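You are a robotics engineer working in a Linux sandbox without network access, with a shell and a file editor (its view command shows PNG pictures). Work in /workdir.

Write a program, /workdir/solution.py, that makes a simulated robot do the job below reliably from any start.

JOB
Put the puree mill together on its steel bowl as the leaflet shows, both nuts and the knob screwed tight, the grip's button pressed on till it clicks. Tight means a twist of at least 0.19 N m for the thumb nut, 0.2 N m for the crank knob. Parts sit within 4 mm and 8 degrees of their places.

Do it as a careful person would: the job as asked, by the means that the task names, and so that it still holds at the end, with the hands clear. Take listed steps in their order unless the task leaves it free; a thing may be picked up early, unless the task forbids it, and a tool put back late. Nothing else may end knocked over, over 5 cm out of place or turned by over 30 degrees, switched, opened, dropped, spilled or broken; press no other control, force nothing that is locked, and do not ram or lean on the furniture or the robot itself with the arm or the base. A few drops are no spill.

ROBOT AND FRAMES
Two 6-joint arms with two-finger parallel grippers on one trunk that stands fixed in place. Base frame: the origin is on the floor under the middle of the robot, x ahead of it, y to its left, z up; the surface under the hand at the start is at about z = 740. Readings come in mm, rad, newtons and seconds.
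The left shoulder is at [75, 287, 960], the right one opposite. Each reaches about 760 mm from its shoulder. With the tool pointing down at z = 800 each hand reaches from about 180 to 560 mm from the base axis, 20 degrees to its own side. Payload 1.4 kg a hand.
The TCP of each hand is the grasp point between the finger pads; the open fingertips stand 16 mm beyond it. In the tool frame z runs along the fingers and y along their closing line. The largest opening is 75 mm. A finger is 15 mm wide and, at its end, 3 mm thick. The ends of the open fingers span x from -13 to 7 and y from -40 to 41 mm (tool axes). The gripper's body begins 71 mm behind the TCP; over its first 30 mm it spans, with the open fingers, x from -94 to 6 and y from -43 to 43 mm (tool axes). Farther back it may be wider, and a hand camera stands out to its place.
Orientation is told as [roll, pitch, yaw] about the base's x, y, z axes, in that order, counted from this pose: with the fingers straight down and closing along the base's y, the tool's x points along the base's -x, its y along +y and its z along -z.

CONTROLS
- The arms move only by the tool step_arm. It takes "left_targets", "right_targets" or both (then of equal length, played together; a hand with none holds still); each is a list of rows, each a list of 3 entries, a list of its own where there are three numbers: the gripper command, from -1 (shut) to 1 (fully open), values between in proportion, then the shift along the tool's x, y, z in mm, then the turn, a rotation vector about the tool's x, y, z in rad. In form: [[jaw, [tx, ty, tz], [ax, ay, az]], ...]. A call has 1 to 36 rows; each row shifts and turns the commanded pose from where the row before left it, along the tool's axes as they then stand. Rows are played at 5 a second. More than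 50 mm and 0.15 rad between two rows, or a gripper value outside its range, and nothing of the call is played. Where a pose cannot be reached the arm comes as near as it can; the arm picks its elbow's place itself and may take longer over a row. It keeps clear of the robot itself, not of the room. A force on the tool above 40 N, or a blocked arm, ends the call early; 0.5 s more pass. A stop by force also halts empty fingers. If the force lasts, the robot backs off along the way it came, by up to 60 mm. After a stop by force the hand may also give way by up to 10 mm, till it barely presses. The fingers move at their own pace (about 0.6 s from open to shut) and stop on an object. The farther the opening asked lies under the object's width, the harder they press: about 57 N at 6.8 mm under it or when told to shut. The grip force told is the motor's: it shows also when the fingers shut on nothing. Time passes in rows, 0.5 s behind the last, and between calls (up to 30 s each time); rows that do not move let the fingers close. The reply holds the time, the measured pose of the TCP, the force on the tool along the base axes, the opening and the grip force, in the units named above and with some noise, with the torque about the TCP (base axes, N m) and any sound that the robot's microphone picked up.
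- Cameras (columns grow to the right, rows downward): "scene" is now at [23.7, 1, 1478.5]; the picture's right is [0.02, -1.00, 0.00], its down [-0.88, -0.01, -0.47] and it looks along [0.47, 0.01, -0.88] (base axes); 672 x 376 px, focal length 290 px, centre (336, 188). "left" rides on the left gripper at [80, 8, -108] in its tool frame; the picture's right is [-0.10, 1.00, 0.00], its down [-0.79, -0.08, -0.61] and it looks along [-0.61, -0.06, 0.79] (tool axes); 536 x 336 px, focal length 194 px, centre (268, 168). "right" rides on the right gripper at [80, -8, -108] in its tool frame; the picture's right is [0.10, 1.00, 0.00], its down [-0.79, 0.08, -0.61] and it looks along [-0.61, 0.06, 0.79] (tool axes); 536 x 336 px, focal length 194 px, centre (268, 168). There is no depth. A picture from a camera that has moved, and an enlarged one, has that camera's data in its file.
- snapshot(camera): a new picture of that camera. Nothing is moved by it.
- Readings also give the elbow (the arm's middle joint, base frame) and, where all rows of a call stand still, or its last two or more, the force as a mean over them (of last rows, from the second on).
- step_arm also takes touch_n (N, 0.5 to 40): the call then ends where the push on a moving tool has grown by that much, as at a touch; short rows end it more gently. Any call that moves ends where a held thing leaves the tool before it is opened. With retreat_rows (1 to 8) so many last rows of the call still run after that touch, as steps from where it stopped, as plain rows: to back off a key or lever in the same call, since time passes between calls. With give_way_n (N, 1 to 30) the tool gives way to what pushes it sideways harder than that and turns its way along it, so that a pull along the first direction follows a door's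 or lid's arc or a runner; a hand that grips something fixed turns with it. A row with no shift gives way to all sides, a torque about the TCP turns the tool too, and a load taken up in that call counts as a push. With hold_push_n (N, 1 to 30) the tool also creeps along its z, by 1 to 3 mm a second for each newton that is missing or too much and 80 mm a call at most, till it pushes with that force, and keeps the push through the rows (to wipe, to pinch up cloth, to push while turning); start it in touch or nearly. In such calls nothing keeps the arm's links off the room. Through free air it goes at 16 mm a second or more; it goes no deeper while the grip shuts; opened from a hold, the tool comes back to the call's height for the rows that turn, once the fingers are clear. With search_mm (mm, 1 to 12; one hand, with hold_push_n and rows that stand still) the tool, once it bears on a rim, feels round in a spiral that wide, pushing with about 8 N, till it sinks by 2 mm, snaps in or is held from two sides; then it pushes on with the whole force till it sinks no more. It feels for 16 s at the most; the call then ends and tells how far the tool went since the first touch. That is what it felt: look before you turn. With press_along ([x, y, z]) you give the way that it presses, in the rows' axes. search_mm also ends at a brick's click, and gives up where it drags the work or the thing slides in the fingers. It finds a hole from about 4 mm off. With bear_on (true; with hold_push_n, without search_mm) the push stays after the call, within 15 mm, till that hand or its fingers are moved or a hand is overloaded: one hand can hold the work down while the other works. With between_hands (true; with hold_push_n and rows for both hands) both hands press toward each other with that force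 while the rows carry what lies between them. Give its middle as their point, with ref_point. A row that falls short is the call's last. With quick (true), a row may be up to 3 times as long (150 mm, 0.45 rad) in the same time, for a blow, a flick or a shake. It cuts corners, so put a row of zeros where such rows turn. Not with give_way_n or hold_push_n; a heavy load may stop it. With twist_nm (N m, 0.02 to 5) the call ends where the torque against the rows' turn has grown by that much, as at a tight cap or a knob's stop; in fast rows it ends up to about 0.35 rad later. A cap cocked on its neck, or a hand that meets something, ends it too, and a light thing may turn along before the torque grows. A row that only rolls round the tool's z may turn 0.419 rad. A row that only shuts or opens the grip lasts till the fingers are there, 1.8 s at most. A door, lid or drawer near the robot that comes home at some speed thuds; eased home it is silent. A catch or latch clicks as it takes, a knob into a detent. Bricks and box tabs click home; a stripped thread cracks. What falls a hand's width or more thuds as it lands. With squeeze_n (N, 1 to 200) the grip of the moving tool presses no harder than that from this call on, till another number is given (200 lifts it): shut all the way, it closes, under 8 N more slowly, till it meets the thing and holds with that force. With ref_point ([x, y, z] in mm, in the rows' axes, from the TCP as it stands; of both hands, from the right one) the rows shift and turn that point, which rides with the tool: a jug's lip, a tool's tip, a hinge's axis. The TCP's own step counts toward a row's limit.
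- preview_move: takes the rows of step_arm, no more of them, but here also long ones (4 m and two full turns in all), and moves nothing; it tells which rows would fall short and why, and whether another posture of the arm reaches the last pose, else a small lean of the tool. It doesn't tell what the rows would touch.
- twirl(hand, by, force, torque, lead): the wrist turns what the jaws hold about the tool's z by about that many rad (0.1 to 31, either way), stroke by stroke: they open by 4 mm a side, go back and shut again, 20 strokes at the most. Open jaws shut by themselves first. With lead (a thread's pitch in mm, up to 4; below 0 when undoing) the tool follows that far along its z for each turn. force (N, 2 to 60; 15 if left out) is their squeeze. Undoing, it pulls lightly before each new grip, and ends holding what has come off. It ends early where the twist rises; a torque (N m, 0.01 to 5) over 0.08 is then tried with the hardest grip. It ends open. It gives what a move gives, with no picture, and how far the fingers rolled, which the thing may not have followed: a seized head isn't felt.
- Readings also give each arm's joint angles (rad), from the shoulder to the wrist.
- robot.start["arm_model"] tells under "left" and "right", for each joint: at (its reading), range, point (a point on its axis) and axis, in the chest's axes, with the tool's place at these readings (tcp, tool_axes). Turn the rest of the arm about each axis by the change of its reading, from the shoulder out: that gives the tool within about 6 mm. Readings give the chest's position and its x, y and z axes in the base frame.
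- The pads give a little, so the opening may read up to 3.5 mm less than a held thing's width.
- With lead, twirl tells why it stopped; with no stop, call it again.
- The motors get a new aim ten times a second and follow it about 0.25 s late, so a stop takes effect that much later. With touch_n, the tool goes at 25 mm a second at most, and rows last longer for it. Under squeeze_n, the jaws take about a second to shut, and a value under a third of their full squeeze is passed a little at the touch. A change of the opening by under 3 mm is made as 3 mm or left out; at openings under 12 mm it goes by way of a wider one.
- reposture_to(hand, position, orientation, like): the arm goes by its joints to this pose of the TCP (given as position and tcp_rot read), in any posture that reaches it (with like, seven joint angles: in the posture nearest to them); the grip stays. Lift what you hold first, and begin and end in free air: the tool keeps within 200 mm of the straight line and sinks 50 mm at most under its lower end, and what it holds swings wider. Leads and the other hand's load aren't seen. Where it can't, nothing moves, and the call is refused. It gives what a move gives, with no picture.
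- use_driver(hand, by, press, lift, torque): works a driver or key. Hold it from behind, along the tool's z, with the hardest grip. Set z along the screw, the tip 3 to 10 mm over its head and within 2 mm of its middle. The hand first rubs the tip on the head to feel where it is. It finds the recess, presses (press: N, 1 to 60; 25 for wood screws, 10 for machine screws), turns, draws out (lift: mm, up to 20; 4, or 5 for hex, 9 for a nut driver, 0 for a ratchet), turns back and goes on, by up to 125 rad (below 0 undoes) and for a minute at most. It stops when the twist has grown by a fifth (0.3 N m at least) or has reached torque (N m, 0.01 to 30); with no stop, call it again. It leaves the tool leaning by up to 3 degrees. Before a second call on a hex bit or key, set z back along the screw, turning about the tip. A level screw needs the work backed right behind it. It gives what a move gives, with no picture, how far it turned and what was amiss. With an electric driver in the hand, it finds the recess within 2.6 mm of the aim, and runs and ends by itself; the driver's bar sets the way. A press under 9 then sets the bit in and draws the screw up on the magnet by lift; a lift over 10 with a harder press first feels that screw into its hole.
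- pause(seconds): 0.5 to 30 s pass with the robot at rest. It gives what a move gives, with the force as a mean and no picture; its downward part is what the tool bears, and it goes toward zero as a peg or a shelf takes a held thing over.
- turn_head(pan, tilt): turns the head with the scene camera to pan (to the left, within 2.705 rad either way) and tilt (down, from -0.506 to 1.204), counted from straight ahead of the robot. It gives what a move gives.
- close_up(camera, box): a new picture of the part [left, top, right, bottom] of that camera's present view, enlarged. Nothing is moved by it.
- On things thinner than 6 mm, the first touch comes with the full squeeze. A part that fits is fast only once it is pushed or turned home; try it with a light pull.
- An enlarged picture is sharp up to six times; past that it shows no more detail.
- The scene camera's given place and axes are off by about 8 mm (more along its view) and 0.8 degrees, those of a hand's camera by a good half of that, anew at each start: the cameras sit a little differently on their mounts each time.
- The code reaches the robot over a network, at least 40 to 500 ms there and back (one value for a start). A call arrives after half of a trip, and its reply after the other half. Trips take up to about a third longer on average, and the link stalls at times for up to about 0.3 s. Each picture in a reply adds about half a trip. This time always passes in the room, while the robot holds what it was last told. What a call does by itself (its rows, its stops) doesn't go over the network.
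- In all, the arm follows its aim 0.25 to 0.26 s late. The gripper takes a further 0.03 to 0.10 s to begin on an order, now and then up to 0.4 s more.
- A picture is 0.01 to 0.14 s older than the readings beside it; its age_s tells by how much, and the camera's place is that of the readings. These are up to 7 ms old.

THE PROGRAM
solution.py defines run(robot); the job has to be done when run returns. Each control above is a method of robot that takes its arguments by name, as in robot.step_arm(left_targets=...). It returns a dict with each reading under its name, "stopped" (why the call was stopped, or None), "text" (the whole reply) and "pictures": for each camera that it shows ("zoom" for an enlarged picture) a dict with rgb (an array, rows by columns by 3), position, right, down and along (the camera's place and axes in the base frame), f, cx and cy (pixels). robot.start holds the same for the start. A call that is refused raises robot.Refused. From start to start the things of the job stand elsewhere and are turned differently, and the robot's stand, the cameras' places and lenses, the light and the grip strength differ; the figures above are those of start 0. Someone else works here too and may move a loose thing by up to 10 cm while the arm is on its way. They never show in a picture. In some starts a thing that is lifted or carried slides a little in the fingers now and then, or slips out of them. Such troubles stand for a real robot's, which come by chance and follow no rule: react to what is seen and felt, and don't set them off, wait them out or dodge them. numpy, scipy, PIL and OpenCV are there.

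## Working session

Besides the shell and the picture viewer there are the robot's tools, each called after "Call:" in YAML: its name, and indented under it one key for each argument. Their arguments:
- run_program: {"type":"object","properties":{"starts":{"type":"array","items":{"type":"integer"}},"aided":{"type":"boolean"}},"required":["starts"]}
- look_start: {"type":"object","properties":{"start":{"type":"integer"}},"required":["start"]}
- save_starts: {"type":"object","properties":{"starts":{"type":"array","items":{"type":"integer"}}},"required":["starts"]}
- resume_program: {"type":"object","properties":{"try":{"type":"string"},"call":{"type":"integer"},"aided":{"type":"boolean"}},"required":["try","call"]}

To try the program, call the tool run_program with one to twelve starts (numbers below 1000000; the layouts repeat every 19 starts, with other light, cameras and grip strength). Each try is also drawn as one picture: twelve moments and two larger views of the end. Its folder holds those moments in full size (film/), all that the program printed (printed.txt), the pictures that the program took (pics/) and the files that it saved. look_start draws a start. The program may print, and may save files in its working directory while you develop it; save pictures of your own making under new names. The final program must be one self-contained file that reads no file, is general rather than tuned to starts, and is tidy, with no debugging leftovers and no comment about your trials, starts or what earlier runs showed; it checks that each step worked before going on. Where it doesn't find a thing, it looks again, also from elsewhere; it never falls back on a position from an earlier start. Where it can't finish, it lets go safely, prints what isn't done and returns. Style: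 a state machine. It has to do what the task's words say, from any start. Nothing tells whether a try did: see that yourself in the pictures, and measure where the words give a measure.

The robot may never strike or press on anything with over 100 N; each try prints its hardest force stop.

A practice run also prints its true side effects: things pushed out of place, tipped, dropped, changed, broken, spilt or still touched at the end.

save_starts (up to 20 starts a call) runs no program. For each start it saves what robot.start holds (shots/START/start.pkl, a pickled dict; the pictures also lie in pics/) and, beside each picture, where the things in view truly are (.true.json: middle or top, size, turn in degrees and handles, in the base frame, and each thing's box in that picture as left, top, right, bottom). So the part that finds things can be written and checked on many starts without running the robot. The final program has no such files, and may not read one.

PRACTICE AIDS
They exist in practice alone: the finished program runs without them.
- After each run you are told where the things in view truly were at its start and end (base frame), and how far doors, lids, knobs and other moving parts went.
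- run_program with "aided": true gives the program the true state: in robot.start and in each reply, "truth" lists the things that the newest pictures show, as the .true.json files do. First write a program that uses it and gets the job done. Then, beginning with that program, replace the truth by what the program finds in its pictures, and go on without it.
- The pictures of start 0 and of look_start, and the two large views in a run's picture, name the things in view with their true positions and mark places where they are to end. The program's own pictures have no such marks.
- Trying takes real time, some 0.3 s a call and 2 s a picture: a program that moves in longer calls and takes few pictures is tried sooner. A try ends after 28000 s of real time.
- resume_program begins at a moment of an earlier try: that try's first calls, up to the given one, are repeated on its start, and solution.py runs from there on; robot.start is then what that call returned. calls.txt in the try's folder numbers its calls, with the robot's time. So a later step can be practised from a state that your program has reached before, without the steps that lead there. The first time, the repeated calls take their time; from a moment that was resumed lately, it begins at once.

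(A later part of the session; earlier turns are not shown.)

```bash
cd /workdir; cat src/60_bench.py
```

```text
# ---------------------------------------------------------------- the bench: what is where, and how to get there

CRUISE_Z = TABLE_Z + 135


def room(balls, bodies):
    """The least gap between the balls and the bodies or the trunk, counted up to 40 mm."""
    centres, radii = balls[:, :3], balls[:, 3]
    gap = 40.0
    for shape, pose in (*bodies, TRUNK):
        near = norm(centres - pose[:3, 3]) - radii < shape.reach + gap
        if near.any():
            gap = min(gap, np.min(clearance(centres[near], [(shape, pose)]) - radii[near]))
    return gap


def gap_between(balls, others):
    return np.min(cdist(balls[:, :3], others[:, :3]) - balls[:, 3:] - others[:, 3])


class Bench:
    """The robot's picture of the table and the things on it."""

    def __init__(self, robot):
        self.robot = robot
        reply = dict(robot.start)
        self.arms = [Arm(robot, side, reply) for side in SIDES]
        self.things = make_things()
        self.parts = [self.things[name] for name in STACK]
        self.scene = self.tiles = self.table = self.top = None

    def other(self, arm):
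        return self.arms[arm is self.arms[0]]

    def standing(self, *left_out):
        carried = [arm.held for arm in self.arms]
        return [thing for thing in self.things.values() if thing.pose is not None and thing not in (*left_out, *carried)]

    def bodies(self, *left_out):
        return [thing.body for thing in self.standing(*left_out)]

    @property
    def mill(self):
        return [part for part in self.parts if part.mounted]

    @property
    def braced(self):
        return any(arm.brace for arm in self.arms)

    @property
    def next_part(self):
        return next((part for part in self.parts if not part.mounted), None)

    # ------------------------------------------------------------ calibration

    def picture_scene(self):
        picture = self.robot.snapshot(camera="scene")["pictures"]["scene"]
        self.scene = View(picture, self.scene and self.scene.pose)
        self.tiles = [close_up(self.robot, "scene", self.scene,
                               [(x + dx, y + dy, TABLE_Z) for dx in (0, 300) for dy in (0, 460)], border=2)
                      for x in (150, 450) for y in (-690, -230, 230)]

    def map_table(self):
        """Maps the table from the scene camera and levels that map by pictures from the hands, which it returns."""
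        for arm in self.arms:
            arm.move(tool_pose((260, 400 * SIDES[arm.side], 1000)), arm.park_pose)
        self.robot.turn_head(pan=0.0, tilt=1.05)
        self.picture_scene()
        self.table = TableMap(self.tiles)
        sights = []
        for arm in self.arms:
            for y, yaw in ((420, 10 * DEG), (200, -20 * DEG)):
                arm.move(tool_pose((380, y * SIDES[arm.side], 930), yaw * SIDES[arm.side]))
                view = arm.look(self.table)
                arm.find_fingers(view)
                if view.matched:
                    sights.append((arm, arm.read, view, self.scene.project(view.matched[1])))
            arm.move(tool_pose((260, 400 * SIDES[arm.side], 1000)))
        if not sights:
            raise Setback("the hands' cameras don't recognise the table")

        def misses(x):
            scene_pose = nudged(self.scene.pose, np.r_[0, 0, 0, x[:2], 0])
            return np.concatenate([(view.project(self.scene.on_level(pixels, pose=scene_pose), nudged(view.pose, change))
                                    - view.matched[0]).ravel()
                                   for (_, _, view, pixels), change in zip(sights, x[2:].reshape(-1, 6))])

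        x = least_squares(misses, np.zeros(2 + 6 * len(sights)), x_scale="jac").x
        for (_, _, view, _), change in zip(sights, x[2:].reshape(-1, 6)):
            view.pose = nudged(view.pose, change)
        for view in (*self.tiles, self.scene):
            view.pose = nudged(view.pose, np.r_[0, 0, 0, x[:2], 0])
        return sights

    def adjust_map(self, sights):
        """Scales the map by the sizes of the large parts and shifts it to agree with the arms' readings."""
        overview = Overview(self.scene, self.tiles)
        large = [self.things[name] for name in ("leaflet", "hopper", "bar", "bowl", "disc")]
        self.take_stock(overview, large)
        fits = [self.fit(part, overview.views_of(part.points()), (8, 8, 12, 0, 0, 0.01))
                for part in large[1:] if part.pose is not None]
        for thing in self.things.values():
            thing.pose = None
        if len(fits) < 2:
            raise Setback("the mill's large parts are not in view")
        shrink = np.median([fit.change[2] for fit in fits]) / (self.scene.pose[2, 3] - TABLE_Z)
        foot = np.r_[self.scene.pose[:2, 3], TABLE_Z]
        offset = np.mean([read - view.pose @ inverse(arm.mount) for arm, read, view, _ in sights], axis=0)[:3, 3]
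        for view in (self.scene, *self.tiles, *(view for _, _, view, _ in sights)):
            view.pose = shifted(view.pose, shrink * (foot - view.pose[:3, 3]) + offset * (1, 1, 0))
        self.table = TableMap(self.tiles)
        for arm in self.arms:
            arm.error = PoseError(arm.kinematics)
        for arm, read, view, _ in sights:
            arm.error.learn(read, view.pose @ inverse(arm.mount))

    # ------------------------------------------------------------ finding

    def take_stock(self, overview, things):
        """Finds the things anew; one that is hidden from this camera stays where it was last seen."""
        former = {thing: thing.pose for thing in things}
        for body in (TRUNK, *self.bodies(*things)):
            overview.account_for(*body)
        for thing in things:
            thing.pose = self.find_bar(overview) if thing.name == "bar" else overview.find(thing)
            if thing.pose is None and former[thing] is not None and overview.hides(thing, former[thing]):
                thing.pose = former[thing]
            if thing.pose is not None:
                overview.account_for(*thing.body)
        left, right = self.things["left nut"], self.things["right nut"]
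        if all(nut.pose is not None and not (nut.mounted or nut.perched) for nut in (left, right)):
            right.pose, left.pose = sorted((left.pose, right.pose), key=lambda pose: pose[1, 3])

    def find_bar(self, overview):
        """The bar lies on its rest at first, and later maybe on the table."""
        bar, rest = self.things["bar"], self.things["rest"]
        pose = overview.find(bar, TABLE_Z + REST_HEIGHT)
        if pose is not None and rest.pose is None:
            rest.pose = shifted(pose, -REST_HEIGHT * UP)
            overview.account_for(*rest.body)
        return pose if pose is not None and clearance([pose[:3, 3]], [rest.body])[0] < 20 else overview.find(bar)

    def survey(self):
        """Finds all that lies on the table in the last pictures of the scene."""
        overview = Overview(self.scene, self.tiles)
        self.top = overview.top
        if len(self.mill) > 1:
            self.find_mill(overview)
        else:
            self.things["bowl"].mounted = False
        self.take_stock(overview, [thing for thing in self.things.values() if thing.name != "rest"
                                   and (not (thing.mounted or thing.perched) if thing in self.parts else thing.pose is None)])

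    def fit_mill(self, views, spread):
        base = self.mill[0].pose
        return Fit([(part.shape, inverse(base) @ part.pose) for part in self.mill], base, views, spread,
                   self.in_the_way(*self.mill))

    def find_mill(self, overview):
        points = np.vstack([part.points() for part in self.mill])
        for views, reach, swing in ((overview.views_of(points), 6, 0.05), (overview.tiles, 55, 0.25)):
            fit = self.fit_mill(views, (reach, reach, 0, 0, 0, swing))
            if self.mill[0].matches(fit):
                self.place(self.mill[0], fit.pose)
                return

    # ------------------------------------------------------------ measuring

    def close_ups(self, arms, points):
        """Enlarged views of the points; a camera that doesn't find its own place counts only if no other does."""
        views = {arm.side: arm.look(self.table) for arm in arms}
        sides = [side for side in views if views[side].matched] or views
        return [close_up(self.robot, side, views[side], points, border=9) for side in sides]

    def in_the_way(self, *left_out):
        bodies = self.bodies(*left_out)
        for arm in self.arms:
            bodies += arm.bodies
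            if arm.held and arm.held not in left_out:
                bodies.append((arm.held.shape, arm.pose @ arm.hold))
        return bodies

    def fit(self, part, views, spread):
        spread = np.multiply(spread, (1, 1, 1, 1, 1, part.period > 0))
        return Fit([(part.shape, np.eye(4))], part.pose, views, spread, self.in_the_way(part))

    def measure(self, part, views, *spreads):
        """Corrects the part's pose, trying the wider spreads if the match is poor; returns whether it was seen."""
        fits = []
        for spread in spreads:
            if not fits or fits[-1].score < 0.5:
                fits.append(self.fit(part, views, spread))
        fit = max(fits, key=lambda one: one.score - 0.04 * fits.index(one))
        if not part.matches(fit):
            return False
        self.place(part, fit.pose)
        return True

    def carries(self, part, other):
        return other is part or (other.host is not None and self.carries(part, self.things[other.host]))

    def place(self, part, pose):
        """Notes where the part is.  In the mill, what it carries goes with it, and the hopper drags its bowl along."""
        motion, slide = pose @ inverse(part.pose), (pose - part.pose)[:3, 3] * (1, 1, 0) * (part.host == "bowl")
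        for other in self.parts:
            if part.mounted and (other.mounted or other.perched):
                other.pose = motion @ other.pose if self.carries(part, other) else shifted(other.pose, slide)
        part.pose = pose

    def measure_hold(self, arm, views):
        """Corrects how the held part lies between the fingers; returns whether it was seen."""
        part, pads = arm.held, frame(position=(0, 0, 10))
        swivel = 0.04 if part.name in ("hopper", "crank", "paddle") else 0.012
        for spread in ((2.2, 0.7, 2.2, 0.012, 0.05, swivel), (6, 1, 6, 0.015, 0.15, 2 * swivel)):
            fit = Fit([(part.shape, inverse(pads) @ arm.hold)], arm.pose @ pads, views, spread, self.in_the_way(part))
            if fit.score > 0.45:
                break
        if part.matches(fit):
            arm.hold = inverse(arm.pose) @ fit.pose @ inverse(pads) @ arm.hold
        return part.matches(fit)

    def locate_hand(self, arm):
        """Learns the hand's true pose from the table or, where it sees too little of that, from the mill."""
        view = arm.look(self.table)
        if not view.matched and len(self.mill) > 1:
            fit = self.fit_mill([view], (4, 4, 4, 0, 0, 0))
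            if fit.seen > 200 and fit.score > 0.3:
                arm.error.learn(arm.read, fit.guess @ inverse(fit.pose) @ arm.pose)

    # ------------------------------------------------------------ moving

    def room_on_the_way(self, arm, pose):
        balls, other = arm.loaded_balls(pose), self.other(arm)
        return min(room(balls, self.bodies()), gap_between(balls, other.balls(other.read, other.opening)) - 10,
                   np.min(balls[:, 2] - balls[:, 3]) - TABLE_Z)

    def route(self, arm, goal, spare=16):
        """Poses that lead up, over and down to the goal with room to spare, or None."""
        start, kinematics = arm.pose, arm.kinematics
        ends = [(pose[:2, 3], min(self.room_on_the_way(arm, pose) - 2, 3)) for pose in (start, goal)]

        def through(*corners):
            return [pose for a, b in zip(corners, corners[1:]) if not np.allclose(a, b) for pose in kinematics.sweep(a, b)]

        def free(*corners):
            return all(self.room_on_the_way(arm, pose) > min(spare, *(gap + 0.3 * max(norm(pose[:2, 3] - end) - 5, 0)
                                                                    for end, gap in ends))
                       and arm.slack(pose) > 0 for pose in through(*corners)[::-1])

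        def climbs(pose, level):
            tops = (shifted(pose, rise * UP) for rise in np.arange(level - pose[2, 3], 0, -10))
            top = next((top for top in tops if arm.slack(top) > 0.05), pose)
            radius, azimuth, _, *turned = kinematics.to_polar(pose)
            for back, swerve in ((0, 0), (90, 0), (180, 0), (40, 0.2), (40, -0.2), (-90, 0)):
                polar = (max(radius - back, 125), azimuth + swerve, level, *turned)
                corners = (pose, top, arm.within_reach(kinematics.from_polar(polar)))
                if free(*corners):
                    yield corners

        if (min(start[2, 3], goal[2, 3]) > CRUISE_Z or norm(start[:2, 3] - goal[:2, 3]) < 30) and free(start, goal):
            return through(start, goal)[::-2][::-1] or [goal]
        for level in max(start[2, 3], goal[2, 3], CRUISE_Z) + np.arange(0, 220, 35):
            ups, downs = [], []
            for up, down in itertools.zip_longest(climbs(start, level), climbs(goal, level)):
                ups, downs = ups + [up] * bool(up), downs + [down] * bool(down)
                if ups and downs and free(ups[-1][-1], downs[-1][-1]):
                    return through(*ups[-1], *downs[-1][::-1])[::-2][::-1]
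        return None

    def make_way(self, arm, *poses):
        """Parks the other arm if it is idle and near any of these poses."""
        other = self.other(arm)
        if not other.brace and any(gap_between(arm.loaded_balls(pose), other.loaded_balls(other.pose)) < 15 for pose in poses):
            self.park(other)

    def travel(self, arm, goal, shake=False):
        self.make_way(arm, goal)
        if not (poses := self.route(arm, goal)):
            self.withdraw(self.other(arm))
            poses = self.route(arm, goal) or self.route(arm, goal, spare=2)
        if not poses:
            raise Setback(f"the {arm.side} arm finds no free way")
        (arm.shake_to if shake else arm.move)(*poses, pace=45)

    def withdraw(self, arm, spare=16):
        if not (arm.parked or arm.held or arm.brace) and (poses := self.route(arm, arm.park_pose, spare)):
            arm.move(*poses, pace=45)

    def park(self, arm):
        """Brings the arm out of the way; if the other one hems it in, that goes first."""
        for spare, one in itertools.product((16, 2), (arm, self.other(arm), arm)):
            if not arm.parked:
                self.withdraw(one, spare)
        if not arm.parked:
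            raise Setback(f"the {arm.side} arm cannot get out of the way")

    def settle(self, arm, goal, tolerance):
        """Brings the hand to a goal close by, as judged by its camera."""
        sag = arm.sag
        for attempt in range(3):
            arm.shake_to(goal, pace=12)
            if norm((arm.sag - sag)[:3]) > 10:
                arm.sag = sag
                arm.move(backed(arm.pose, 10), pace=8)
                raise Setback(f"something blocks the {arm.side} hand")
            self.locate_hand(arm)
            miss = change_between(goal, arm.pose)
            trace("settle", miss)
            if norm(miss * (1, 1, 0.5, 40, 40, 40)) < tolerance + 0.7 * attempt:
                return


def trace(*words):
    print(*words)
```

```bash
cd /workdir; cat src/50_arm.py
```

```text
# ---------------------------------------------------------------- the arms

class Kinematics:
    """Closed-form joint angles of an arm, from the model that the robot gives."""

    STIFFNESS = np.array([80, 80, 80, 11.5, 15, 10]) * 1e3

    def __init__(self, model, chest):
        points, axes = np.array(model["point"]) + chest, np.array(model["axis"])
        tool = frame(np.array(model["tool_axes"]).T, np.array(model["tcp"]) + chest)
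        self.limits = np.array(model["range"])[[0, 1, 3, 4, 5, 6]]
        self.base = points[0] * (1, 1, 0)
        wrist = points[6] + axes[6] * ((points[5] - points[6]) @ axes[6])
        self.wrist_in_tool = apply(inverse(tool), wrist)
        outward = np.cross(axes[1], UP)
        chain = [complex((p - self.base) @ outward, p[2]) for p in (points[1], points[3], points[4], wrist)]
        self.shoulder = chain[0]
        self.lengths = np.abs(np.diff(chain))
        self.signs = np.sign([axes[0, 2], -1, -1, -1, axes[5] @ outward, axes[6] @ tool[:3, 2]])
        self.zero = np.zeros(6)
        self.zero = np.array(model["at"])[[0, 1, 3, 4, 5, 6]] - self.solve(tool)[0]

    def solve(self, pose):
        """Joint angles, points on the joints' axes and those axes; None where the arm is too short."""
        wrist = apply(pose, self.wrist_in_tool)
        azimuth = bearing(wrist - self.base)
        outward, across = heading(azimuth), heading(azimuth + np.pi / 2)
        along = pose[:3, 2]
        pitch = np.arctan2(along @ outward, -along[2]) - np.pi / 2
        upper, fore, neck = self.lengths
        knuckle = complex((wrist - self.base) @ outward, wrist[2]) - neck * np.exp(1j * pitch)
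        line = knuckle - self.shoulder
        cosine = (abs(line) ** 2 + upper ** 2 - fore ** 2) / (2 * abs(line) * upper)
        if abs(cosine) >= 1:
            return None
        raised = np.angle(line) + np.arccos(cosine)
        elbow = self.shoulder + upper * np.exp(1j * raised)
        slope = np.angle(knuckle - elbow)
        swing_axis = unit(np.cross(along, across))
        roll = np.arctan2(-pose[:3, 1] @ swing_axis, pose[:3, 0] @ swing_axis)
        angles = [azimuth, raised, slope - raised, pitch - slope, np.arcsin(along @ across), wrapped(roll + np.pi)]
        points = [self.base + outward * p.real + UP * p.imag for p in (self.shoulder, elbow, knuckle)]
        return (self.zero + self.signs * angles, np.array([self.base, *points, wrist, wrist]),
                np.array([UP, across, across, across, swing_axis, along]))

    def joint_axes(self, pose):
        """Points on the joints' axes and those axes, at the pose or as near to it as the arm gets."""
        while (solved := self.solve(pose)) is None:
            pose = shifted(pose, 0.05 * (self.base + (300, 0, 900) - pose[:3, 3]))
        return solved[1:]

    def give(self, pose, point, load):
        """The change of the pose as the soft joints bend under a load that pulls down at the point."""
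        points, axes = self.joint_axes(pose)
        bends = -load * np.cross(axes, point - points)[:, 2] / self.STIFFNESS
        return bends @ np.hstack([np.cross(axes, pose[:3, 3] - points), axes])

    def roll(self, pose):
        """How far the hand is turned from looking straight away from the shoulder."""
        return wrapped(yaw_of(pose[:3, :3] @ TOOL_DOWN) - bearing(pose[:3, 3] - self.base))

    def to_polar(self, pose):
        """The pose as numbers that can be blended without winding the wrist up."""
        offset, level = pose[:3, 3] - self.base, pose[:3, :3] @ TOOL_DOWN
        return np.r_[norm(offset[:2]), bearing(offset), offset[2], self.roll(pose), rotvec_of(turn(-UP * yaw_of(level)) @ level)]

    def from_polar(self, polar):
        radius, azimuth, z, roll, *tilt = polar
        return frame(turn(UP * (azimuth + roll)) @ turn(tilt) @ TOOL_DOWN, self.base + radius * heading(azimuth) + z * UP)

    def sweep(self, start, end):
        """Poses about 20 mm apart on an arc round the shoulder."""
        first, last = self.to_polar(start), self.to_polar(end)
        count = int(norm((last - first) * (1, max(first[0], last[0]), 1, 120, 120, 120, 0)) / 20) + 1
        return [self.from_polar(polar) for polar in np.linspace(first, last, count + 1)[1:]]

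    def balls(self, pose):
        """The wrist and the forearm as rows of x, y, z and radius."""
        solved = self.solve(pose)
        if solved is None:
            return np.array([[*apply(pose, self.wrist_in_tool), 90]])
        (_, _, elbow, knuckle, wrist, _), axes = solved[1:]
        outward = axes[4] * np.sign(axes[4] @ (np.cross(axes[1], UP) + UP))
        centres = [*np.linspace(elbow, knuckle, 6), wrist, wrist + 55 * outward]
        return np.column_stack([centres, (90, 90, 70, 50, 45, 45, 45, 45)])

    def slack(self, pose):
        """How far the joints stay from their limits, and the camera from the arm; below 0 the pose is out of reach."""
        solved = self.solve(pose)
        if solved is None:
            return -1.0
        angles, (_, shoulder, elbow, knuckle, _, _), _ = solved
        stretch = self.lengths[:2].sum() - norm(knuckle - shoulder)
        camera, upper = apply(pose, CAMERA_AT) - shoulder, (elbow - shoulder) / self.lengths[0]
        camera_gap = norm(camera - max(camera @ upper, 0) * upper) - 64
        return min(*(angles - self.limits[:, 0]), *(self.limits[:, 1] - angles), (stretch - 6) / 60, camera_gap / 80)


class PoseError:
    """Learns how the hand's true pose differs from the pose that its motors read."""

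    NOISE = np.array([1.0, 1.0, 1.0, 0.004, 0.004, 0.004])

    def __init__(self, kinematics):
        self.kinematics = kinematics
        self.samples = []
        self.weights = None

    def basis(self, read):
        """Columns: the change of pose that each likely cause would bring, at its likely size."""
        points, axes = self.kinematics.joint_axes(read)
        none, columns = np.zeros(3), []
        for sweep, axis in zip(np.cross(axes, read[:3, 3] - points), axes):
            columns += [0.015 * np.r_[sweep, axis], 0.04 * np.r_[none, axis], 3e-5 * sweep[2] * np.r_[sweep, axis]]
        for axis in (*np.eye(3), *read[:3, :3].T, axes[1], np.cross(axes[1], UP), axes[4]):
            columns += [np.r_[4 * axis, none], np.r_[none, 0.004 * axis]]
        for axis in axes[3:5]:
            columns.append(np.r_[2 * np.cross(axis, read[:3, 0]), none])
        return np.array(columns).T

    def learn(self, read, true):
        self.samples = [s for s in self.samples if self.nearness(s[0], read) < 0.95]
        self.samples.append((read, self.basis(read), change_between(read, true)))
        rows = np.vstack([basis / self.NOISE[:, None] for _, basis, _ in self.samples])
        values = np.concatenate([error / self.NOISE for _, _, error in self.samples])
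        self.weights = np.linalg.solve(rows.T @ rows + np.eye(rows.shape[1]), rows.T @ values)

    @staticmethod
    def nearness(one, other):
        change = change_between(one, other)
        return np.exp(-(norm(change[:3]) / 200) ** 2 - (norm(change[3:]) / 1.0) ** 2)

    def at(self, read):
        if not self.samples:
            return np.zeros(6)
        last, basis, error = self.samples[-1]
        return self.basis(read) @ self.weights + self.nearness(last, read) * (error - basis @ self.weights)

    def true_pose(self, read):
        return nudged(read, self.at(read))

    def read_pose(self, true):
        read = true
        for _ in range(3):
            read = nudged(true, -self.at(read))
        return read


def tremble(row):
    return heading(1.5 * row) + 1.3 * np.sin(1.5 * row + 1) * UP


class Arm:
    """One arm with its gripper and camera, moved by true poses.

    reply holds the robot's last readings, for both arms.  held is the part in the fingers and hold its pose in the
    tool's frame; brace is the width of the grip by which the hand steadies the mill, if it does.
    """

    def __init__(self, robot, side, reply):
        self.robot, self.side, self.reply = robot, side, reply
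        self.kinematics = Kinematics(robot.start["arm_model"][side], robot.start["chest position"])
        self.error = PoseError(self.kinematics)
        self.command = self.read
        self.opening = FULL_OPENING
        self.sag = np.zeros(6)
        self.held = self.hold = self.brace = None
        self.load = 0.0
        self.mount = inverse(self.read) @ View(robot.start["pictures"][side]).told_pose
        self.park_pose = tool_pose((120, 530 * SIDES[side], 1000), 70 * DEG * SIDES[side])

    def reading(self, name):
        return np.array(self.reply[f"{self.side}_{name}"])

    @property
    def read(self):
        rotation = Rotation.from_euler("xyz", self.reading("tcp_rot")).as_matrix()
        return frame(rotation @ TOOL_DOWN, self.reading("position"))

    @property
    def pose(self):
        return self.error.true_pose(self.read)

    @property
    def parked(self):
        return norm((self.pose - self.park_pose)[:3, 3]) < 50

    @property
    def bodies(self):
        pose = self.pose
        return [(PALM, pose)] + [(shape, pose @ place) for shape, place in fingers_at(self.reading("gripper_width"))]

    def balls(self, pose, opening):
        hand = hand_balls(int(np.ceil(opening)))
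        return np.vstack([np.column_stack([apply(pose, hand[:, :3]), hand[:, 3]]), self.kinematics.balls(pose)])

    def loaded_balls(self, pose):
        balls = [self.balls(pose, max(self.opening, self.reading("gripper_width")))]
        if self.held:
            balls.append(self.held.balls(pose @ self.hold))
        return np.vstack(balls)

    def height_over(self, seat):
        return (self.pose @ self.hold - seat)[2, 3]

    def droop(self, pose):
        return self.kinematics.give(pose, (pose @ self.hold)[:3, 3], self.load) if self.load else np.zeros(6)

    def slack(self, pose):
        return self.kinematics.slack(nudged(pose, -self.error.at(pose) - self.droop(pose)))

    def within_reach(self, pose):
        """The pose, drawn in and leant toward the shoulder as far as it has to be."""
        inward = unit((self.kinematics.base - pose[:3, 3]) * (1, 1, 0))
        poses = (nudged(pose, steps * np.r_[8 * inward, 2 * DEG * np.cross(UP, inward)]) for steps in range(25))
        return next((nearer for nearer in poses if self.slack(nearer) > 0.05), pose)

    def command_for(self, pose):
        return nudged(self.error.read_pose(pose), -self.sag - self.droop(pose))

    def rows_through(self, commands, pace, spin):
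        """Rows, as finely as the robot reads them, that lead through the commands; and the command after each row."""
        rows, poses, last = [], [], self.command
        jaw = float(np.clip(2 * self.opening / FULL_OPENING - 1, -1, 1))
        for start, end in zip([last, *commands], commands):
            change = change_between(start, end)
            count = max(1, np.ceil(norm(change[:3]) / pace), np.ceil(norm(change[3:]) / spin))
            for share in np.arange(1, count + 1) / count:
                step = inverse(last) @ nudged(start, share * change)
                shift, rotvec = np.round(step[:3, 3], 1), np.round(rotvec_of(step[:3, :3]), 4)
                last = last @ frame(turn(rotvec), shift)
                rows.append([jaw, shift.tolist(), rotvec.tolist()])
                poses.append(last)
        return rows, poses

    def play(self, commands, pace=40.0, spin=0.13, shut_from=None, **options):
        """Leads the commanded pose through the given ones; returns whether a twist that was asked for stopped it."""
        rows, poses = self.rows_through(commands, pace, spin)
        for row in rows[shut_from:] if shut_from else ():
            row[0], self.opening = -1.0, 0.0
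        while rows:
            reply = self.robot.step_arm(**{f"{self.side}_targets": rows[:36]}, **options)
            self.reply.clear()
            self.reply.update(reply)
            self.command, rows, poses, stopped = poses[:36][-1], rows[36:], poses[36:], self.reply["stopped"]
            if stopped or "out of reach" in self.reply["text"]:
                miss = self.lag
                self.start_afresh()
                if stopped and "twist_nm" in options:
                    return True
                if stopped or norm(miss[:3]) > 22 or norm(miss[3:]) > 0.25:
                    raise Setback(f"the {self.side} arm stopped: {stopped or 'out of reach'}")
                rows, poses = self.rows_through(poses, pace, spin)
        return False

    @property
    def lag(self):
        """How far the hand is from its command, beyond what is expected."""
        return change_between(self.command, self.read) - self.droop(self.read) - self.sag

    def start_afresh(self):
        """After a stop, and on letting go under strain, the robot takes the measured pose as its command."""
        self.command, self.sag = self.read, np.zeros(6)

    def set_jaws(self, opening):
        letting_go, self.opening = opening > self.opening and self.reading("gripper_force") > 8, opening
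        self.play([self.command])
        if letting_go and norm(self.lag[:3]) > 6:
            self.start_afresh()

    def grips(self, width):
        return abs(self.reading("gripper_width") + 1 - width) < 2.5 and self.reading("gripper_force") > 8

    def move(self, *poses, **options):
        return self.play([self.command_for(pose) for pose in poses], **options)

    def shake_to(self, *poses, **options):
        """Ends a move with a fading tremble, which frees the joints from their friction."""
        commands = [self.command_for(pose) for pose in poses]
        self.play(commands + [shifted(commands[-1], (4 - row / 4) * tremble(row)) for row in range(17)], **options)
        self.sag = self.sag + self.lag * np.interp(norm(self.lag[:3]), (2.5, 7), (0.55, 0.9))

    def look(self, table):
        """A picture from the hand; where it shows enough table, the hand's true pose is learnt."""
        if (key := f"{self.side}_view") not in self.reply:
            view = self.reply[key] = View(self.robot.snapshot(camera=self.side)["pictures"][self.side], self.pose @ self.mount)
            view.matched = (self.error.samples and table.locate(view, 14)) or table.locate(view, 60)
            if view.matched:
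                self.error.learn(self.read, view.pose @ inverse(self.mount))
        return self.reply[key]

    def find_fingers(self, wide):
        """Corrects the camera's place on the hand by where it sees the fingers."""
        fingers = fingers_at(self.reading("gripper_width"))
        rough = Fit(fingers, wide.pose @ inverse(self.mount), [wide], (7, 5, 8, 0, 0, 0))
        tips = np.vstack([apply(rough.pose @ place, shape.points[shape.points[:, 2] > -15]) for shape, place in fingers])
        fine = Fit(fingers, rough.pose, [close_up(self.robot, self.side, wide, tips), wide], (2, 2, 2, 0.003, 0.003, 0.003))
        trace("fingers", self.side, change_between(self.mount, inverse(fine.pose) @ wide.pose), fine.score)
        if fine.score > 0.6:
            self.mount = inverse(fine.pose) @ wide.pose


def close_up(robot, camera, wide, points, border=6.0):
    """An enlarged picture of the part of a wide view that holds the points."""
    pixels = wide.project(points)
    low, high = pixels.min(axis=0) - border, pixels.max(axis=0) + border
    size = np.ceil(wide.size * np.clip(np.max((high - low) / wide.size), 1 / 6, 0.9))
    corner = np.clip(np.round((low + high - size) / 2), 0, wide.size - size)
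    box = [int(v) for v in (*corner, *(corner + size))]
    return View(robot.close_up(camera=camera, box=box)["pictures"]["zoom"], wide.pose)
```

```bash
cd /workdir; cat src/45_census.py; sed -n 1,290p src/35_parts.py
```

```text
# ---------------------------------------------------------------- finding things on the table

class Overview:
    """What one camera shows on the table, from a wide picture and enlarged tiles of it."""

    CELL = 2

    def __init__(self, wide, tiles):
        self.wide, self.tiles, self.eye = wide, tiles, wide.pose[:3, 3]
        rgb, covered = wide.from_above(TableMap.CORNER, TableMap.SHAPE)
        for tile in tiles:
            sharp, inside = tile.from_above(TableMap.CORNER, TableMap.SHAPE)
            rgb[inside] = sharp[inside]
        logs = log_colours(rgb)[::self.CELL, ::self.CELL]
        self.green = covered[::self.CELL, ::self.CELL] & (greenness(logs) > 0.07) & (logs[..., 1] > logs[..., 0])
        patches = ndimage.label(ndimage.binary_opening(ndimage.median_filter(self.green, 3), iterations=3))[0]
        bare = patches == 1 + np.argmax(np.bincount(patches.ravel(), minlength=2)[1:])
        self.top = np.zeros(bare.shape, np.uint8)
        if bare.any():
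            cv2.fillConvexPoly(self.top, cv2.convexHull(cv2.findNonZero(bare.astype(np.uint8))), 1)
        self.colours = self.sort_colours(logs, bare)
        self.unexplained = cv2.erode(self.top, np.ones((11, 11), np.uint8))
        self.bodies = []

    @staticmethod
    def sort_colours(logs, bare):
        """A mask for each colour, judged against the table's own colour nearby."""
        sums = np.dstack([logs, np.ones(bare.shape, np.float32)]) * bare[..., None]
        sums = cv2.blur(sums, (91, 91)) + 0.05 * cv2.blur(sums, (401, 401))
        table = sums[..., :3] / (sums[..., 3:] + 1e-9)
        light = (logs - table).mean(axis=2)
        warm, yellow = -np.moveaxis(np.diff(logs - table), 2, 0)
        neutral = (warm - yellow > 0.13) & (warm < 0.3) & (yellow < 0)
        return {"white": neutral & (light > 0.1), "steel": neutral & (light > -0.6), "black": neutral & (light < -0.5),
                "red": (warm > 0.7) & (yellow < 0.4), "brass": (warm > 0.2) & (yellow > 0.5),
                "wood": (np.abs(warm - 0.42) < 0.15) & (np.abs(yellow - 0.23) < 0.15)}

    def outline(self, points):
        """The polygon of cells, as columns and rows, that a body with these points hides."""
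        drop = np.maximum(self.eye[2] - points[:, 2:], 30)
        spots = self.eye + (points - self.eye) * (self.eye[2] - TABLE_Z) / drop
        return cv2.convexHull(np.round((spots[:, :2] - TableMap.CORNER)[:, ::-1] / self.CELL).astype(np.int32))[:, 0]

    def account_for(self, shape, pose):
        self.bodies.append((shape, pose))
        outline = self.outline(apply(pose, shape.points))
        cv2.polylines(cv2.fillConvexPoly(self.unexplained, outline, 0), [outline], True, 0, 2)

    def hides(self, part, pose):
        others = [body for body in self.bodies if norm(body[1][:3, 3] - pose[:3, 3]) > 15]
        return in_sight(part.points(pose), self.eye, others, 2).mean() < 0.8

    def match_outline(self, part, pose, evidence, box, area):
        """Shifts the pose to where the part's outline covers most evidence in the box; returns score and pose."""
        outline = self.outline(apply(pose, part.face))
        low = outline.min(axis=0) - 4
        size = (outline.max(axis=0) + 5 - low)[::-1]
        inside = cv2.fillConvexPoly(np.zeros(size, np.float32), outline - low, 1)
        band = cv2.dilate(inside, None, iterations=4) - cv2.dilate(inside, None)
        first = np.maximum([span.start for span in box] - size // 2, 0)
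        last = [span.stop for span in box] + size // 2
        scores = cv2.filter2D(evidence[first[0]:last[0], first[1]:last[1]], -1,
                              inside / area - 0.5 * band / band.sum(), borderType=cv2.BORDER_CONSTANT)
        cells = first + np.unravel_index(scores.argmax(), scores.shape) - low[::-1] - size // 2
        scale = self.CELL * (1 - part.face[:, 2].min() / (self.eye[2] - TABLE_Z))
        return scores.max(), shifted(pose, np.r_[scale * cells, 0])

    def likely_poses(self, part, z):
        """Where the part may stand, going by its colour and outline; the likeliest first."""
        own = self.colours[part.colour] & (self.unexplained > 0)
        evidence = np.pad(own.astype(np.float32) - self.green, (0, 150))
        found = []
        for box in ndimage.find_objects(ndimage.label(ndimage.binary_closing(own, iterations=2))[0]):
            pose = upright(*(TableMap.CORNER + [self.CELL * (span.start + span.stop) / 2 for span in box]), z)
            area = cv2.contourArea(self.outline(apply(pose, part.face))) + 20
            if own[box].sum() < 0.06 * area:
                continue
            for yaws in np.arange(0, part.period or 0.1, 15 * DEG), np.linspace(-1, 1, 7) * 9 * DEG:
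                score, pose = max((self.match_outline(part, pose @ spun(yaw), evidence, box, area)
                                   for yaw in yaws), key=lambda match: match[0])
            found.append((score, pose))
        found.sort(key=lambda match: -match[0])
        poses = []
        for score, pose in found:
            if score > 0.5 * found[0][0] and all(norm(pose[:2, 3] - other[:2, 3]) > part.radius for other in poses):
                poses.append(pose)
        trace("likely", part.name, [round(float(score), 2) for score, _ in found[:4]])
        return poses[:3]

    def views_of(self, points):
        shares = [tile.shows(tile.project(points), 5).mean() for tile in self.tiles]
        if max(shares) == 1:
            return [self.tiles[np.argmax(shares)]]
        return [tile for tile, share in zip(self.tiles, shares) if share > 0.1] if sum(shares) > 0.8 else [self.wide]

    def find(self, part, z=TABLE_Z):
        """The pose at which the part stands on the table, or None."""
        middle = frame(position=(-24 if part.name == "crank" else 0, 0, 0))
        reach = 1.5 + 0.04 * part.radius
        spread = (reach, reach, 0, 0, 0, part.period * (0.25 if part.period > np.pi else 0.03))
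        fits = [Fit([(part.shape, middle)], pose @ inverse(middle), self.views_of(part.points(pose)), spread, self.bodies)
                for pose in self.likely_poses(part, z)]
        trace("find", part.name, [(round(float(fit.score), 2), fit.seen) for fit in fits])
        fits = [fit for fit in fits if part.matches(fit)]
        return max(fits, key=lambda fit: fit.score).pose @ middle if fits else None


# ---------------------------------------------------------------- the mill's parts

STUD_X, PIN_X, REST_HEIGHT = 86.0, 50.0, 14.0
ALL_ROUND = np.arange(24) * 15 * DEG


def bowl_shape():
    shape = Shape().lathe([(0, 0), (63, 0), (66, 5), (66, 74), (63, 74), (63, 9), (59, 5), (0, 5)])
    return shape.rings((66, 74), (63, 74), (66, 5), (63, 0), (59, 5)).flank((66, 5), (66, 74))


def hopper_shape():
    shape = Shape().lathe([(47.8, 0), (59, 0), (61.6, 14.1), (67.1, 14.1), (67.1, 16.3), (62, 16.3), (72, 66),
                           (68.35, 66), (56.9, 3.1), (47.8, 3.1)])
    shape.rings((72, 66), (68.35, 66), (47.8, 3.1), (56.9, 3.1), (67.1, 14.1), (67.1, 16.3), (59, 0))
    for side in (1, -1):
        stud = (side * STUD_X, 0)
        shape.prism(side * rectangle(70, 100.6, -14.8, 14.8), 59, 65)
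        shape.edge(side * np.array([(73, 14.8), (100.6, 14.8), (100.6, -14.8), (73, -14.8)]), 65)
        shape.lathe([(0, 65), (2.7, 65), (2.7, 84), (0, 84)], stud)
        shape.flank((2.7, 66), (2.7, 83.5), centre=stud).rings((2.25, 84), centre=stud)
    return shape.flank((62, 16.3), (72, 66))


def disc_shape():
    shape = Shape().lathe([(0, 0), (56, 0), (56, 3), (6.1, 3), (6.1, 31), (4, 35), (0, 35)])
    return shape.rings((56, 3), (56, 0), (4, 35)).flank((6.1, 3), (6.1, 31), (4, 35))


def paddle_shape():
    sweep, square = 330 * DEG, rectangle(-3.85, 3.85, -3.85, 3.85)

    def rise(angles):
        return 1.4 + 24.6 * (angles / sweep) ** 2

    def blade(points):
        angles, radii = np.arctan2(points[:, 1], points[:, 0]) % (2 * np.pi), norm(points[:, :2])
        return np.max([radii - 53, np.abs(points[:, 2] + 0.8 - rise(angles)) - 0.8,
                       radii * np.minimum(angles - sweep, 2 * np.pi - angles)], axis=0)

    shape = Shape().lathe([(6.5, 0), (11, 0), (11, 37.8), (5.9, 37.8), (5.9, 71.5), (2.6, 71.5), (2.6, 95.9),
                           (0, 95.9), (0, 34), (6.5, 34)]).prism(square, 71.5, 82.8)
    shape.solids.append(blade)
    shape.rings((11, 37.8), (5.9, 37.8), (2.25, 95.9)).edge(square, 82.8).edge(square, 71.5)
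    shape.flank((11, 26), (11, 37.8)).flank((5.9, 37.8), (5.9, 71.5)).flank((2.7, 83), (2.7, 95))
    for corner in square[:4]:
        shape.edge([(*corner, 71.5), (*corner, 82.8)])
    for angle in (0, sweep):
        shape.edge([18 * heading(angle)[:2], 53 * heading(angle)[:2]], rise(angle))
    return shape.edge(ring_points(53, count=180, end=sweep), rise(np.linspace(0, sweep, 181)))


def spring_shape():
    shape = Shape().lathe([(7.5, 0), (9.1, 0), (9.1, 13.2), (7.5, 13.2)])
    return shape.rings((9.2, 13.0), (7.4, 13.0), (9.2, 1.2)).flank((9.2, 1.2), (9.2, 13.0))


def collar_shape():
    shape = Shape().lathe([(6.6, 0), (13, 0), (13, 6), (7.4, 6), (6.6, 5.2)])
    return shape.rings((13, 6), (13, 0), (6.6, 5.2), (6.6, 0.8)).flank((13, 0), (13, 6))


def nut_shape(radius):
    shape = Shape().lathe([(3.25, 0), (8, 0), (8, 4), (radius, 4), (radius, 14), (3.25, 14)])
    return shape.rings((radius, 14), (radius, 4), (3.25, 14)).flank((radius, 4), (radius, 14))


def bar_shape():
    outline = rectangle(-100, 100, -13, 13)
    holes = [ring_points(3.75, (STUD_X, 0)), ring_points(3.75, (-STUD_X, 0)), ring_points(6.45)]
    shape = Shape().prism(outline, 0, 6, holes)
    for line in (outline, *holes):
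        shape.edge(line, 6).edge(line, 0)
    return shape


def rest_shape():
    shape = Shape().prism(rectangle(-50, 50, -6, 6), 0, 8)
    for x in (-50, 50):
        outline = rectangle(x - 5, x + 5, -24, 24)
        shape.prism(outline, 0, REST_HEIGHT).edge(outline, REST_HEIGHT)
    return shape


def crank_shape():
    outline, square, pin = rectangle(-11.5, 61, -11, 11, 7.7), rectangle(-4.15, 4.15, -4.15, 4.15), (PIN_X, 0)
    shape = Shape().prism(outline, 0, 12, [square]).edge(outline, 12).edge(outline, 0).edge(square, 12)
    shape.lathe([(0, 12), (3.95, 12), (3.95, 46.3), (2.75, 46.3), (2.75, 54.4), (0, 54.4)], pin)
    shape.flank((3.95, 12), (3.95, 46.3), centre=pin).flank((2.75, 46.3), (2.75, 53.4), centre=pin)
    return shape.rings((3.95, 12), (3.5, 46.3), (2.2, 54.4), centre=pin)


def grip_shape():
    barrel = [(9.7, 0), (11.9, 9), (11.9, 25), (9.7, 34)]
    return Shape().lathe([(5.35, 0), *barrel, (5.35, 34)]).rings((9.7, 34), (9.7, 0), (5.35, 34)).flank(*barrel)


def button_shape():
    profile = [(8.45, 0), (8.45, 11), (5, 14)]
    return Shape().lathe([(3, 0), *profile, (0, 14), (0, 9), (3, 9)]).rings(*profile).flank(*profile)


def leaflet_shape():
    shape = Shape().prism([(-120, 0), (0, 265), (120, 0)], -210, 210, axes=(0, 2, 1))
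    for foot in (-120, 120):
        shape.edge([(0, -210, 266), (foot, -210, 1), (foot, 210, 1), (0, 210, 266)], spacing=4)
    return shape


class Thing:
    """A thing on the table.

    period is the turn about its axis after which it looks the same, or 0 if it is round.  It shows its colour
    between the heights given as face; upright steel only mirrors the table.
    """

    def __init__(self, name, shape, colour, period=0.0, face=(0, np.inf)):
        self.name, self.shape, self.colour, self.period = name, shape, colour, period
        self.radius, self.height = norm(shape.points[:, :2]).max(), shape.points[:, 2].max()
        self.face = shape.points[(shape.points[:, 2] >= face[0]) & (shape.points[:, 2] <= face[1])]
        self.pose = None
        self.mounted = False

    @property
    def body(self):
        return self.shape, self.pose

    def points(self, pose=None):
        return apply(self.pose if pose is None else pose, self.shape.points[::4])

    def balls(self, pose):
        return np.pad(self.points(pose), ((0, 0), (0, 1)), constant_values=self.radius / 12)

    def matches(self, fit):
        return fit.seen > 50 and fit.score > (0.3 if self.colour == "steel" else 0.38)


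class Part(Thing):
    """A part of the mill, with its row of STACK and of HANDLING."""

    def __init__(self, name, *looks, **more):
        super().__init__(name, *looks, **more)
        self.host, self.place, self.hover, self.entry, self.catch = STACK[name]
        self.width, self.span, self.tip_z, self.weight = HANDLING[name]
        self.threaded = name.endswith(("nut", "knob"))
        self.braced = self.host not in (None, "bowl")
        self.clear_rise = max(self.hover, self.height + 14) - self.tip_z
        self.missed_at = None

    @property
    def perched(self):
        """Whether it lies on the mill without being home."""
        return not self.mounted and self.pose is not None and not on_table(self.pose)

    def grasps(self, lean):
        """Poses of the tool, in the part's frame, in which the fingers can close on it."""
        tip = np.array([PIN_X * (self.name == "crank"), 0, self.tip_z + 6 * abs(np.sin(lean))])
        if self.name == "bar":
            return [pinch(tip + (x, 0, 0), yaw, lean) for x in (-28, 28) for yaw in (0, np.pi)]
        if self.name in ("bowl", "hopper"):
            radius, top, slant = (64.5, 74, 0.0) if self.name == "bowl" else (70.2, 66, 10.5 * DEG)
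            depth = top - self.tip_z
            pad_middle = 0.4 * depth * (np.tan(39 * DEG - lean) - np.tan(lean))
            rim = frame(turn([slant, 0, 0]), (0, -radius, top))
            sides = [rim @ pinch(-pad_middle * heading(yaw) - depth * UP, yaw, lean) for yaw in (0, np.pi)]
            return [spun(yaw) @ grasp for yaw in ALL_ROUND for grasp in sides
                    if self.name == "bowl" or abs(np.cos(yaw)) > 0.6]
        return [pinch(tip + 6 * np.sin(lean) * heading(yaw), yaw, lean) for yaw in ALL_ROUND]

    def approach(self, tool):
        """The pose from which the open fingers go straight in to a grasp."""
        return backed(tool, (self.height - self.tip_z + 14) / -tool[2, 2])


def pinch(point, yaw, lean):
    """The tool's pose with its fingertips at the point."""
    return backed(tool_pose(point, yaw, lean), TIP_Z)


# The parts in the leaflet's order: what each sits on and where, and three heights above that place: at which it
# is lined up, at which it starts to go on, and at which a thread or a snap catches it.
STACK = {
    "bowl": (None, (0, 0, 0), 20, 0, 0),
    "hopper": ("bowl", (0, 0, 60), 35, 14, 0),
    "disc": ("hopper", (0, 0, 3.1), 85, 38, 0),
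    "paddle": ("disc", (0, 0, 3), 85, 32, 0),
    "spring": ("paddle", (0, 0, 37.8), 74, 46, 0),
    "collar": ("paddle", (0, 0, 52.8), 59, 31, 0),
    "bar": ("hopper", (0, 0, 66), 50, 22, 0),
    "left nut": ("hopper", (STUD_X, 0, 72), 27, 12, 5.6),
    "right nut": ("hopper", (-STUD_X, 0, 72), 27, 12, 5.6),
    "crank": ("paddle", (0, 0, 71.5), 39, 24.4, 0),
    "knob": ("paddle", (0, 0, 83.5), 27, 12.4, 6.0),
    "grip": ("crank", (PIN_X, 0, 12), 56, 42.4, 0),
    "button": ("crank", (PIN_X, 0, 46.3), 22, 8, 3.0),
}

# The width between the fingers, the opening to take it with, how far down the fingertips go, and its weight in N.
HANDLING = {
    "bowl": (5.5, 27, 44, 4.0),
    "hopper": (4.5, 26, 43, 1.6),
    "disc": (12, 28, 12, 0.7),
    "paddle": (12, 28, 46, 0.7),
    "spring": (18, 34, 3, 0),
    "collar": (25.5, 42, 1.3, 0),
    "bar": (26, 42, 1, 0.2),
    "left nut": (26, 42, 4, 0.3),
    "right nut": (26, 42, 4, 0.3),
    "crank": (8, 25, 22, 0.5),
    "knob": (30, 45, 4, 0),
    "grip": (24, 40, 8, 0),
    "button": (17, 33, 3, 0),
}


def make_things():
    """All that is on the table, the easiest to find first."""
    things = [Thing("leaflet", leaflet_shape(), "white", np.pi),
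              Part("hopper", hopper_shape(), "white", np.pi),
              Part("bar", bar_shape(), "red", np.pi),
              Thing("rest", rest_shape(), "wood", np.pi),
              Part("bowl", bowl_shape(), "steel", face=(70, 80)),
              Part("disc", disc_shape(), "steel"),
              Part("paddle", paddle_shape(), "steel", 2 * np.pi, face=(0, 27)),
              Part("crank", crank_shape(), "steel", 2 * np.pi, face=(0, 13)),
              Part("left nut", nut_shape(13), "brass"),
              Part("right nut", nut_shape(13), "brass"),
              Part("knob", nut_shape(15), "black"),
              Part("collar", collar_shape(), "black"),
              Part("grip", grip_shape(), "wood"),
              Part("button", button_shape(), "red"),
              Part("spring", spring_shape(), "steel")]
    return {thing.name: thing for thing in things}


# ---------------------------------------------------------------- the gripper

TIP_Z = 16.0
CAMERA_AT = (88, 0, -119)
FINGER_LEVELS = [-70, -52, -46, -32, -24, -18, -11.3, -4, TIP_Z]
FINGER_BACKS = [-96, -96, -80, -53, -42.5, -36, -29.3, -22.35, -6.2]
FINGER_DEPTHS = [33, 33, 30, 16.3, 12.8, 10.3, 7.5, 6.1, 2.4]


def finger_shape():
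    """One finger, its pad in the plane y = 0."""

    def distance(points):
        x, y, z = points.T
        return np.max([x - 6, 0.75 * (np.interp(z, FINGER_LEVELS, FINGER_BACKS) - x), -y,
                       0.9 * (y - np.interp(z, FINGER_LEVELS, FINGER_DEPTHS)), z - TIP_Z, -70 - z], axis=0)

    shape = Shape().edge([(6, 2.6, 15), (6, 7.5, -11.3), (6, 10.3, -18), (6, 16.3, -32)], spacing=0.7)
    shape.edge([(5.6, 0.4, 15.6), (5.6, 2.2, 15.6)], spacing=0.25)
    shape.edge([(4.5, 0, 16), (-6.2, 0.08, 16), (-22.35, 0.2, -4), (-42.5, 1.9, -24)], spacing=0.9)
    shape.solids.append(distance)
    return shape


FINGER = finger_shape()
PALM = Shape().prism(rectangle(-96, 6, -46, 46), -88, -59).lathe([(0, -200), (29, -200), (29, -88), (0, -88)], (-44, 0))


def trunk_shape():
    plate = rectangle(-20, 163, -435, 435)
    shape = Shape().prism(plate, TABLE_Z, 858).edge(plate, 858, spacing=10)
    for side in SIDES.values():
        shape.lathe([(0, 858), (50, 858), (50, 1000), (0, 1000)], (60, 300 * side))
    return shape


TRUNK = trunk_shape(), np.eye(4)


def fingers_at(opening):
    return [(FINGER, frame(np.diag([1, side, 1]), (0, side * opening / 2, 0))) for side in (1, -1)]


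@functools.lru_cache(maxsize=None)
def hand_balls(opening):
    """The hand with its camera as rows of x, y, z and radius in the tool's frame."""
    balls = [(x, y, -74, 17) for x in (-82, -57, -32, -7) for y in (-32, -11, 11, 32)]
    balls += [(-44, 0, z, 36) for z in (-110, -140, -170)] + [(x, 0, -119, 14) for x in (10, 35, 60)] + [(*CAMERA_AT, 22)]
    for z in (16, 12, 7, 1, -5, -12, -20, -28, -36, -44, -52, -64):
        back, depth = np.interp(z, FINGER_LEVELS, FINGER_BACKS), np.interp(z, FINGER_LEVELS, FINGER_DEPTHS)
        balls += [(x, side * (opening / 2 + y), z, (TIP_Z - z) / 16)
                  for x in np.linspace(back, 6, int((6 - back) / 11) + 2) for y in (0, depth) for side in (1, -1)]
    return np.array(balls, float)
```

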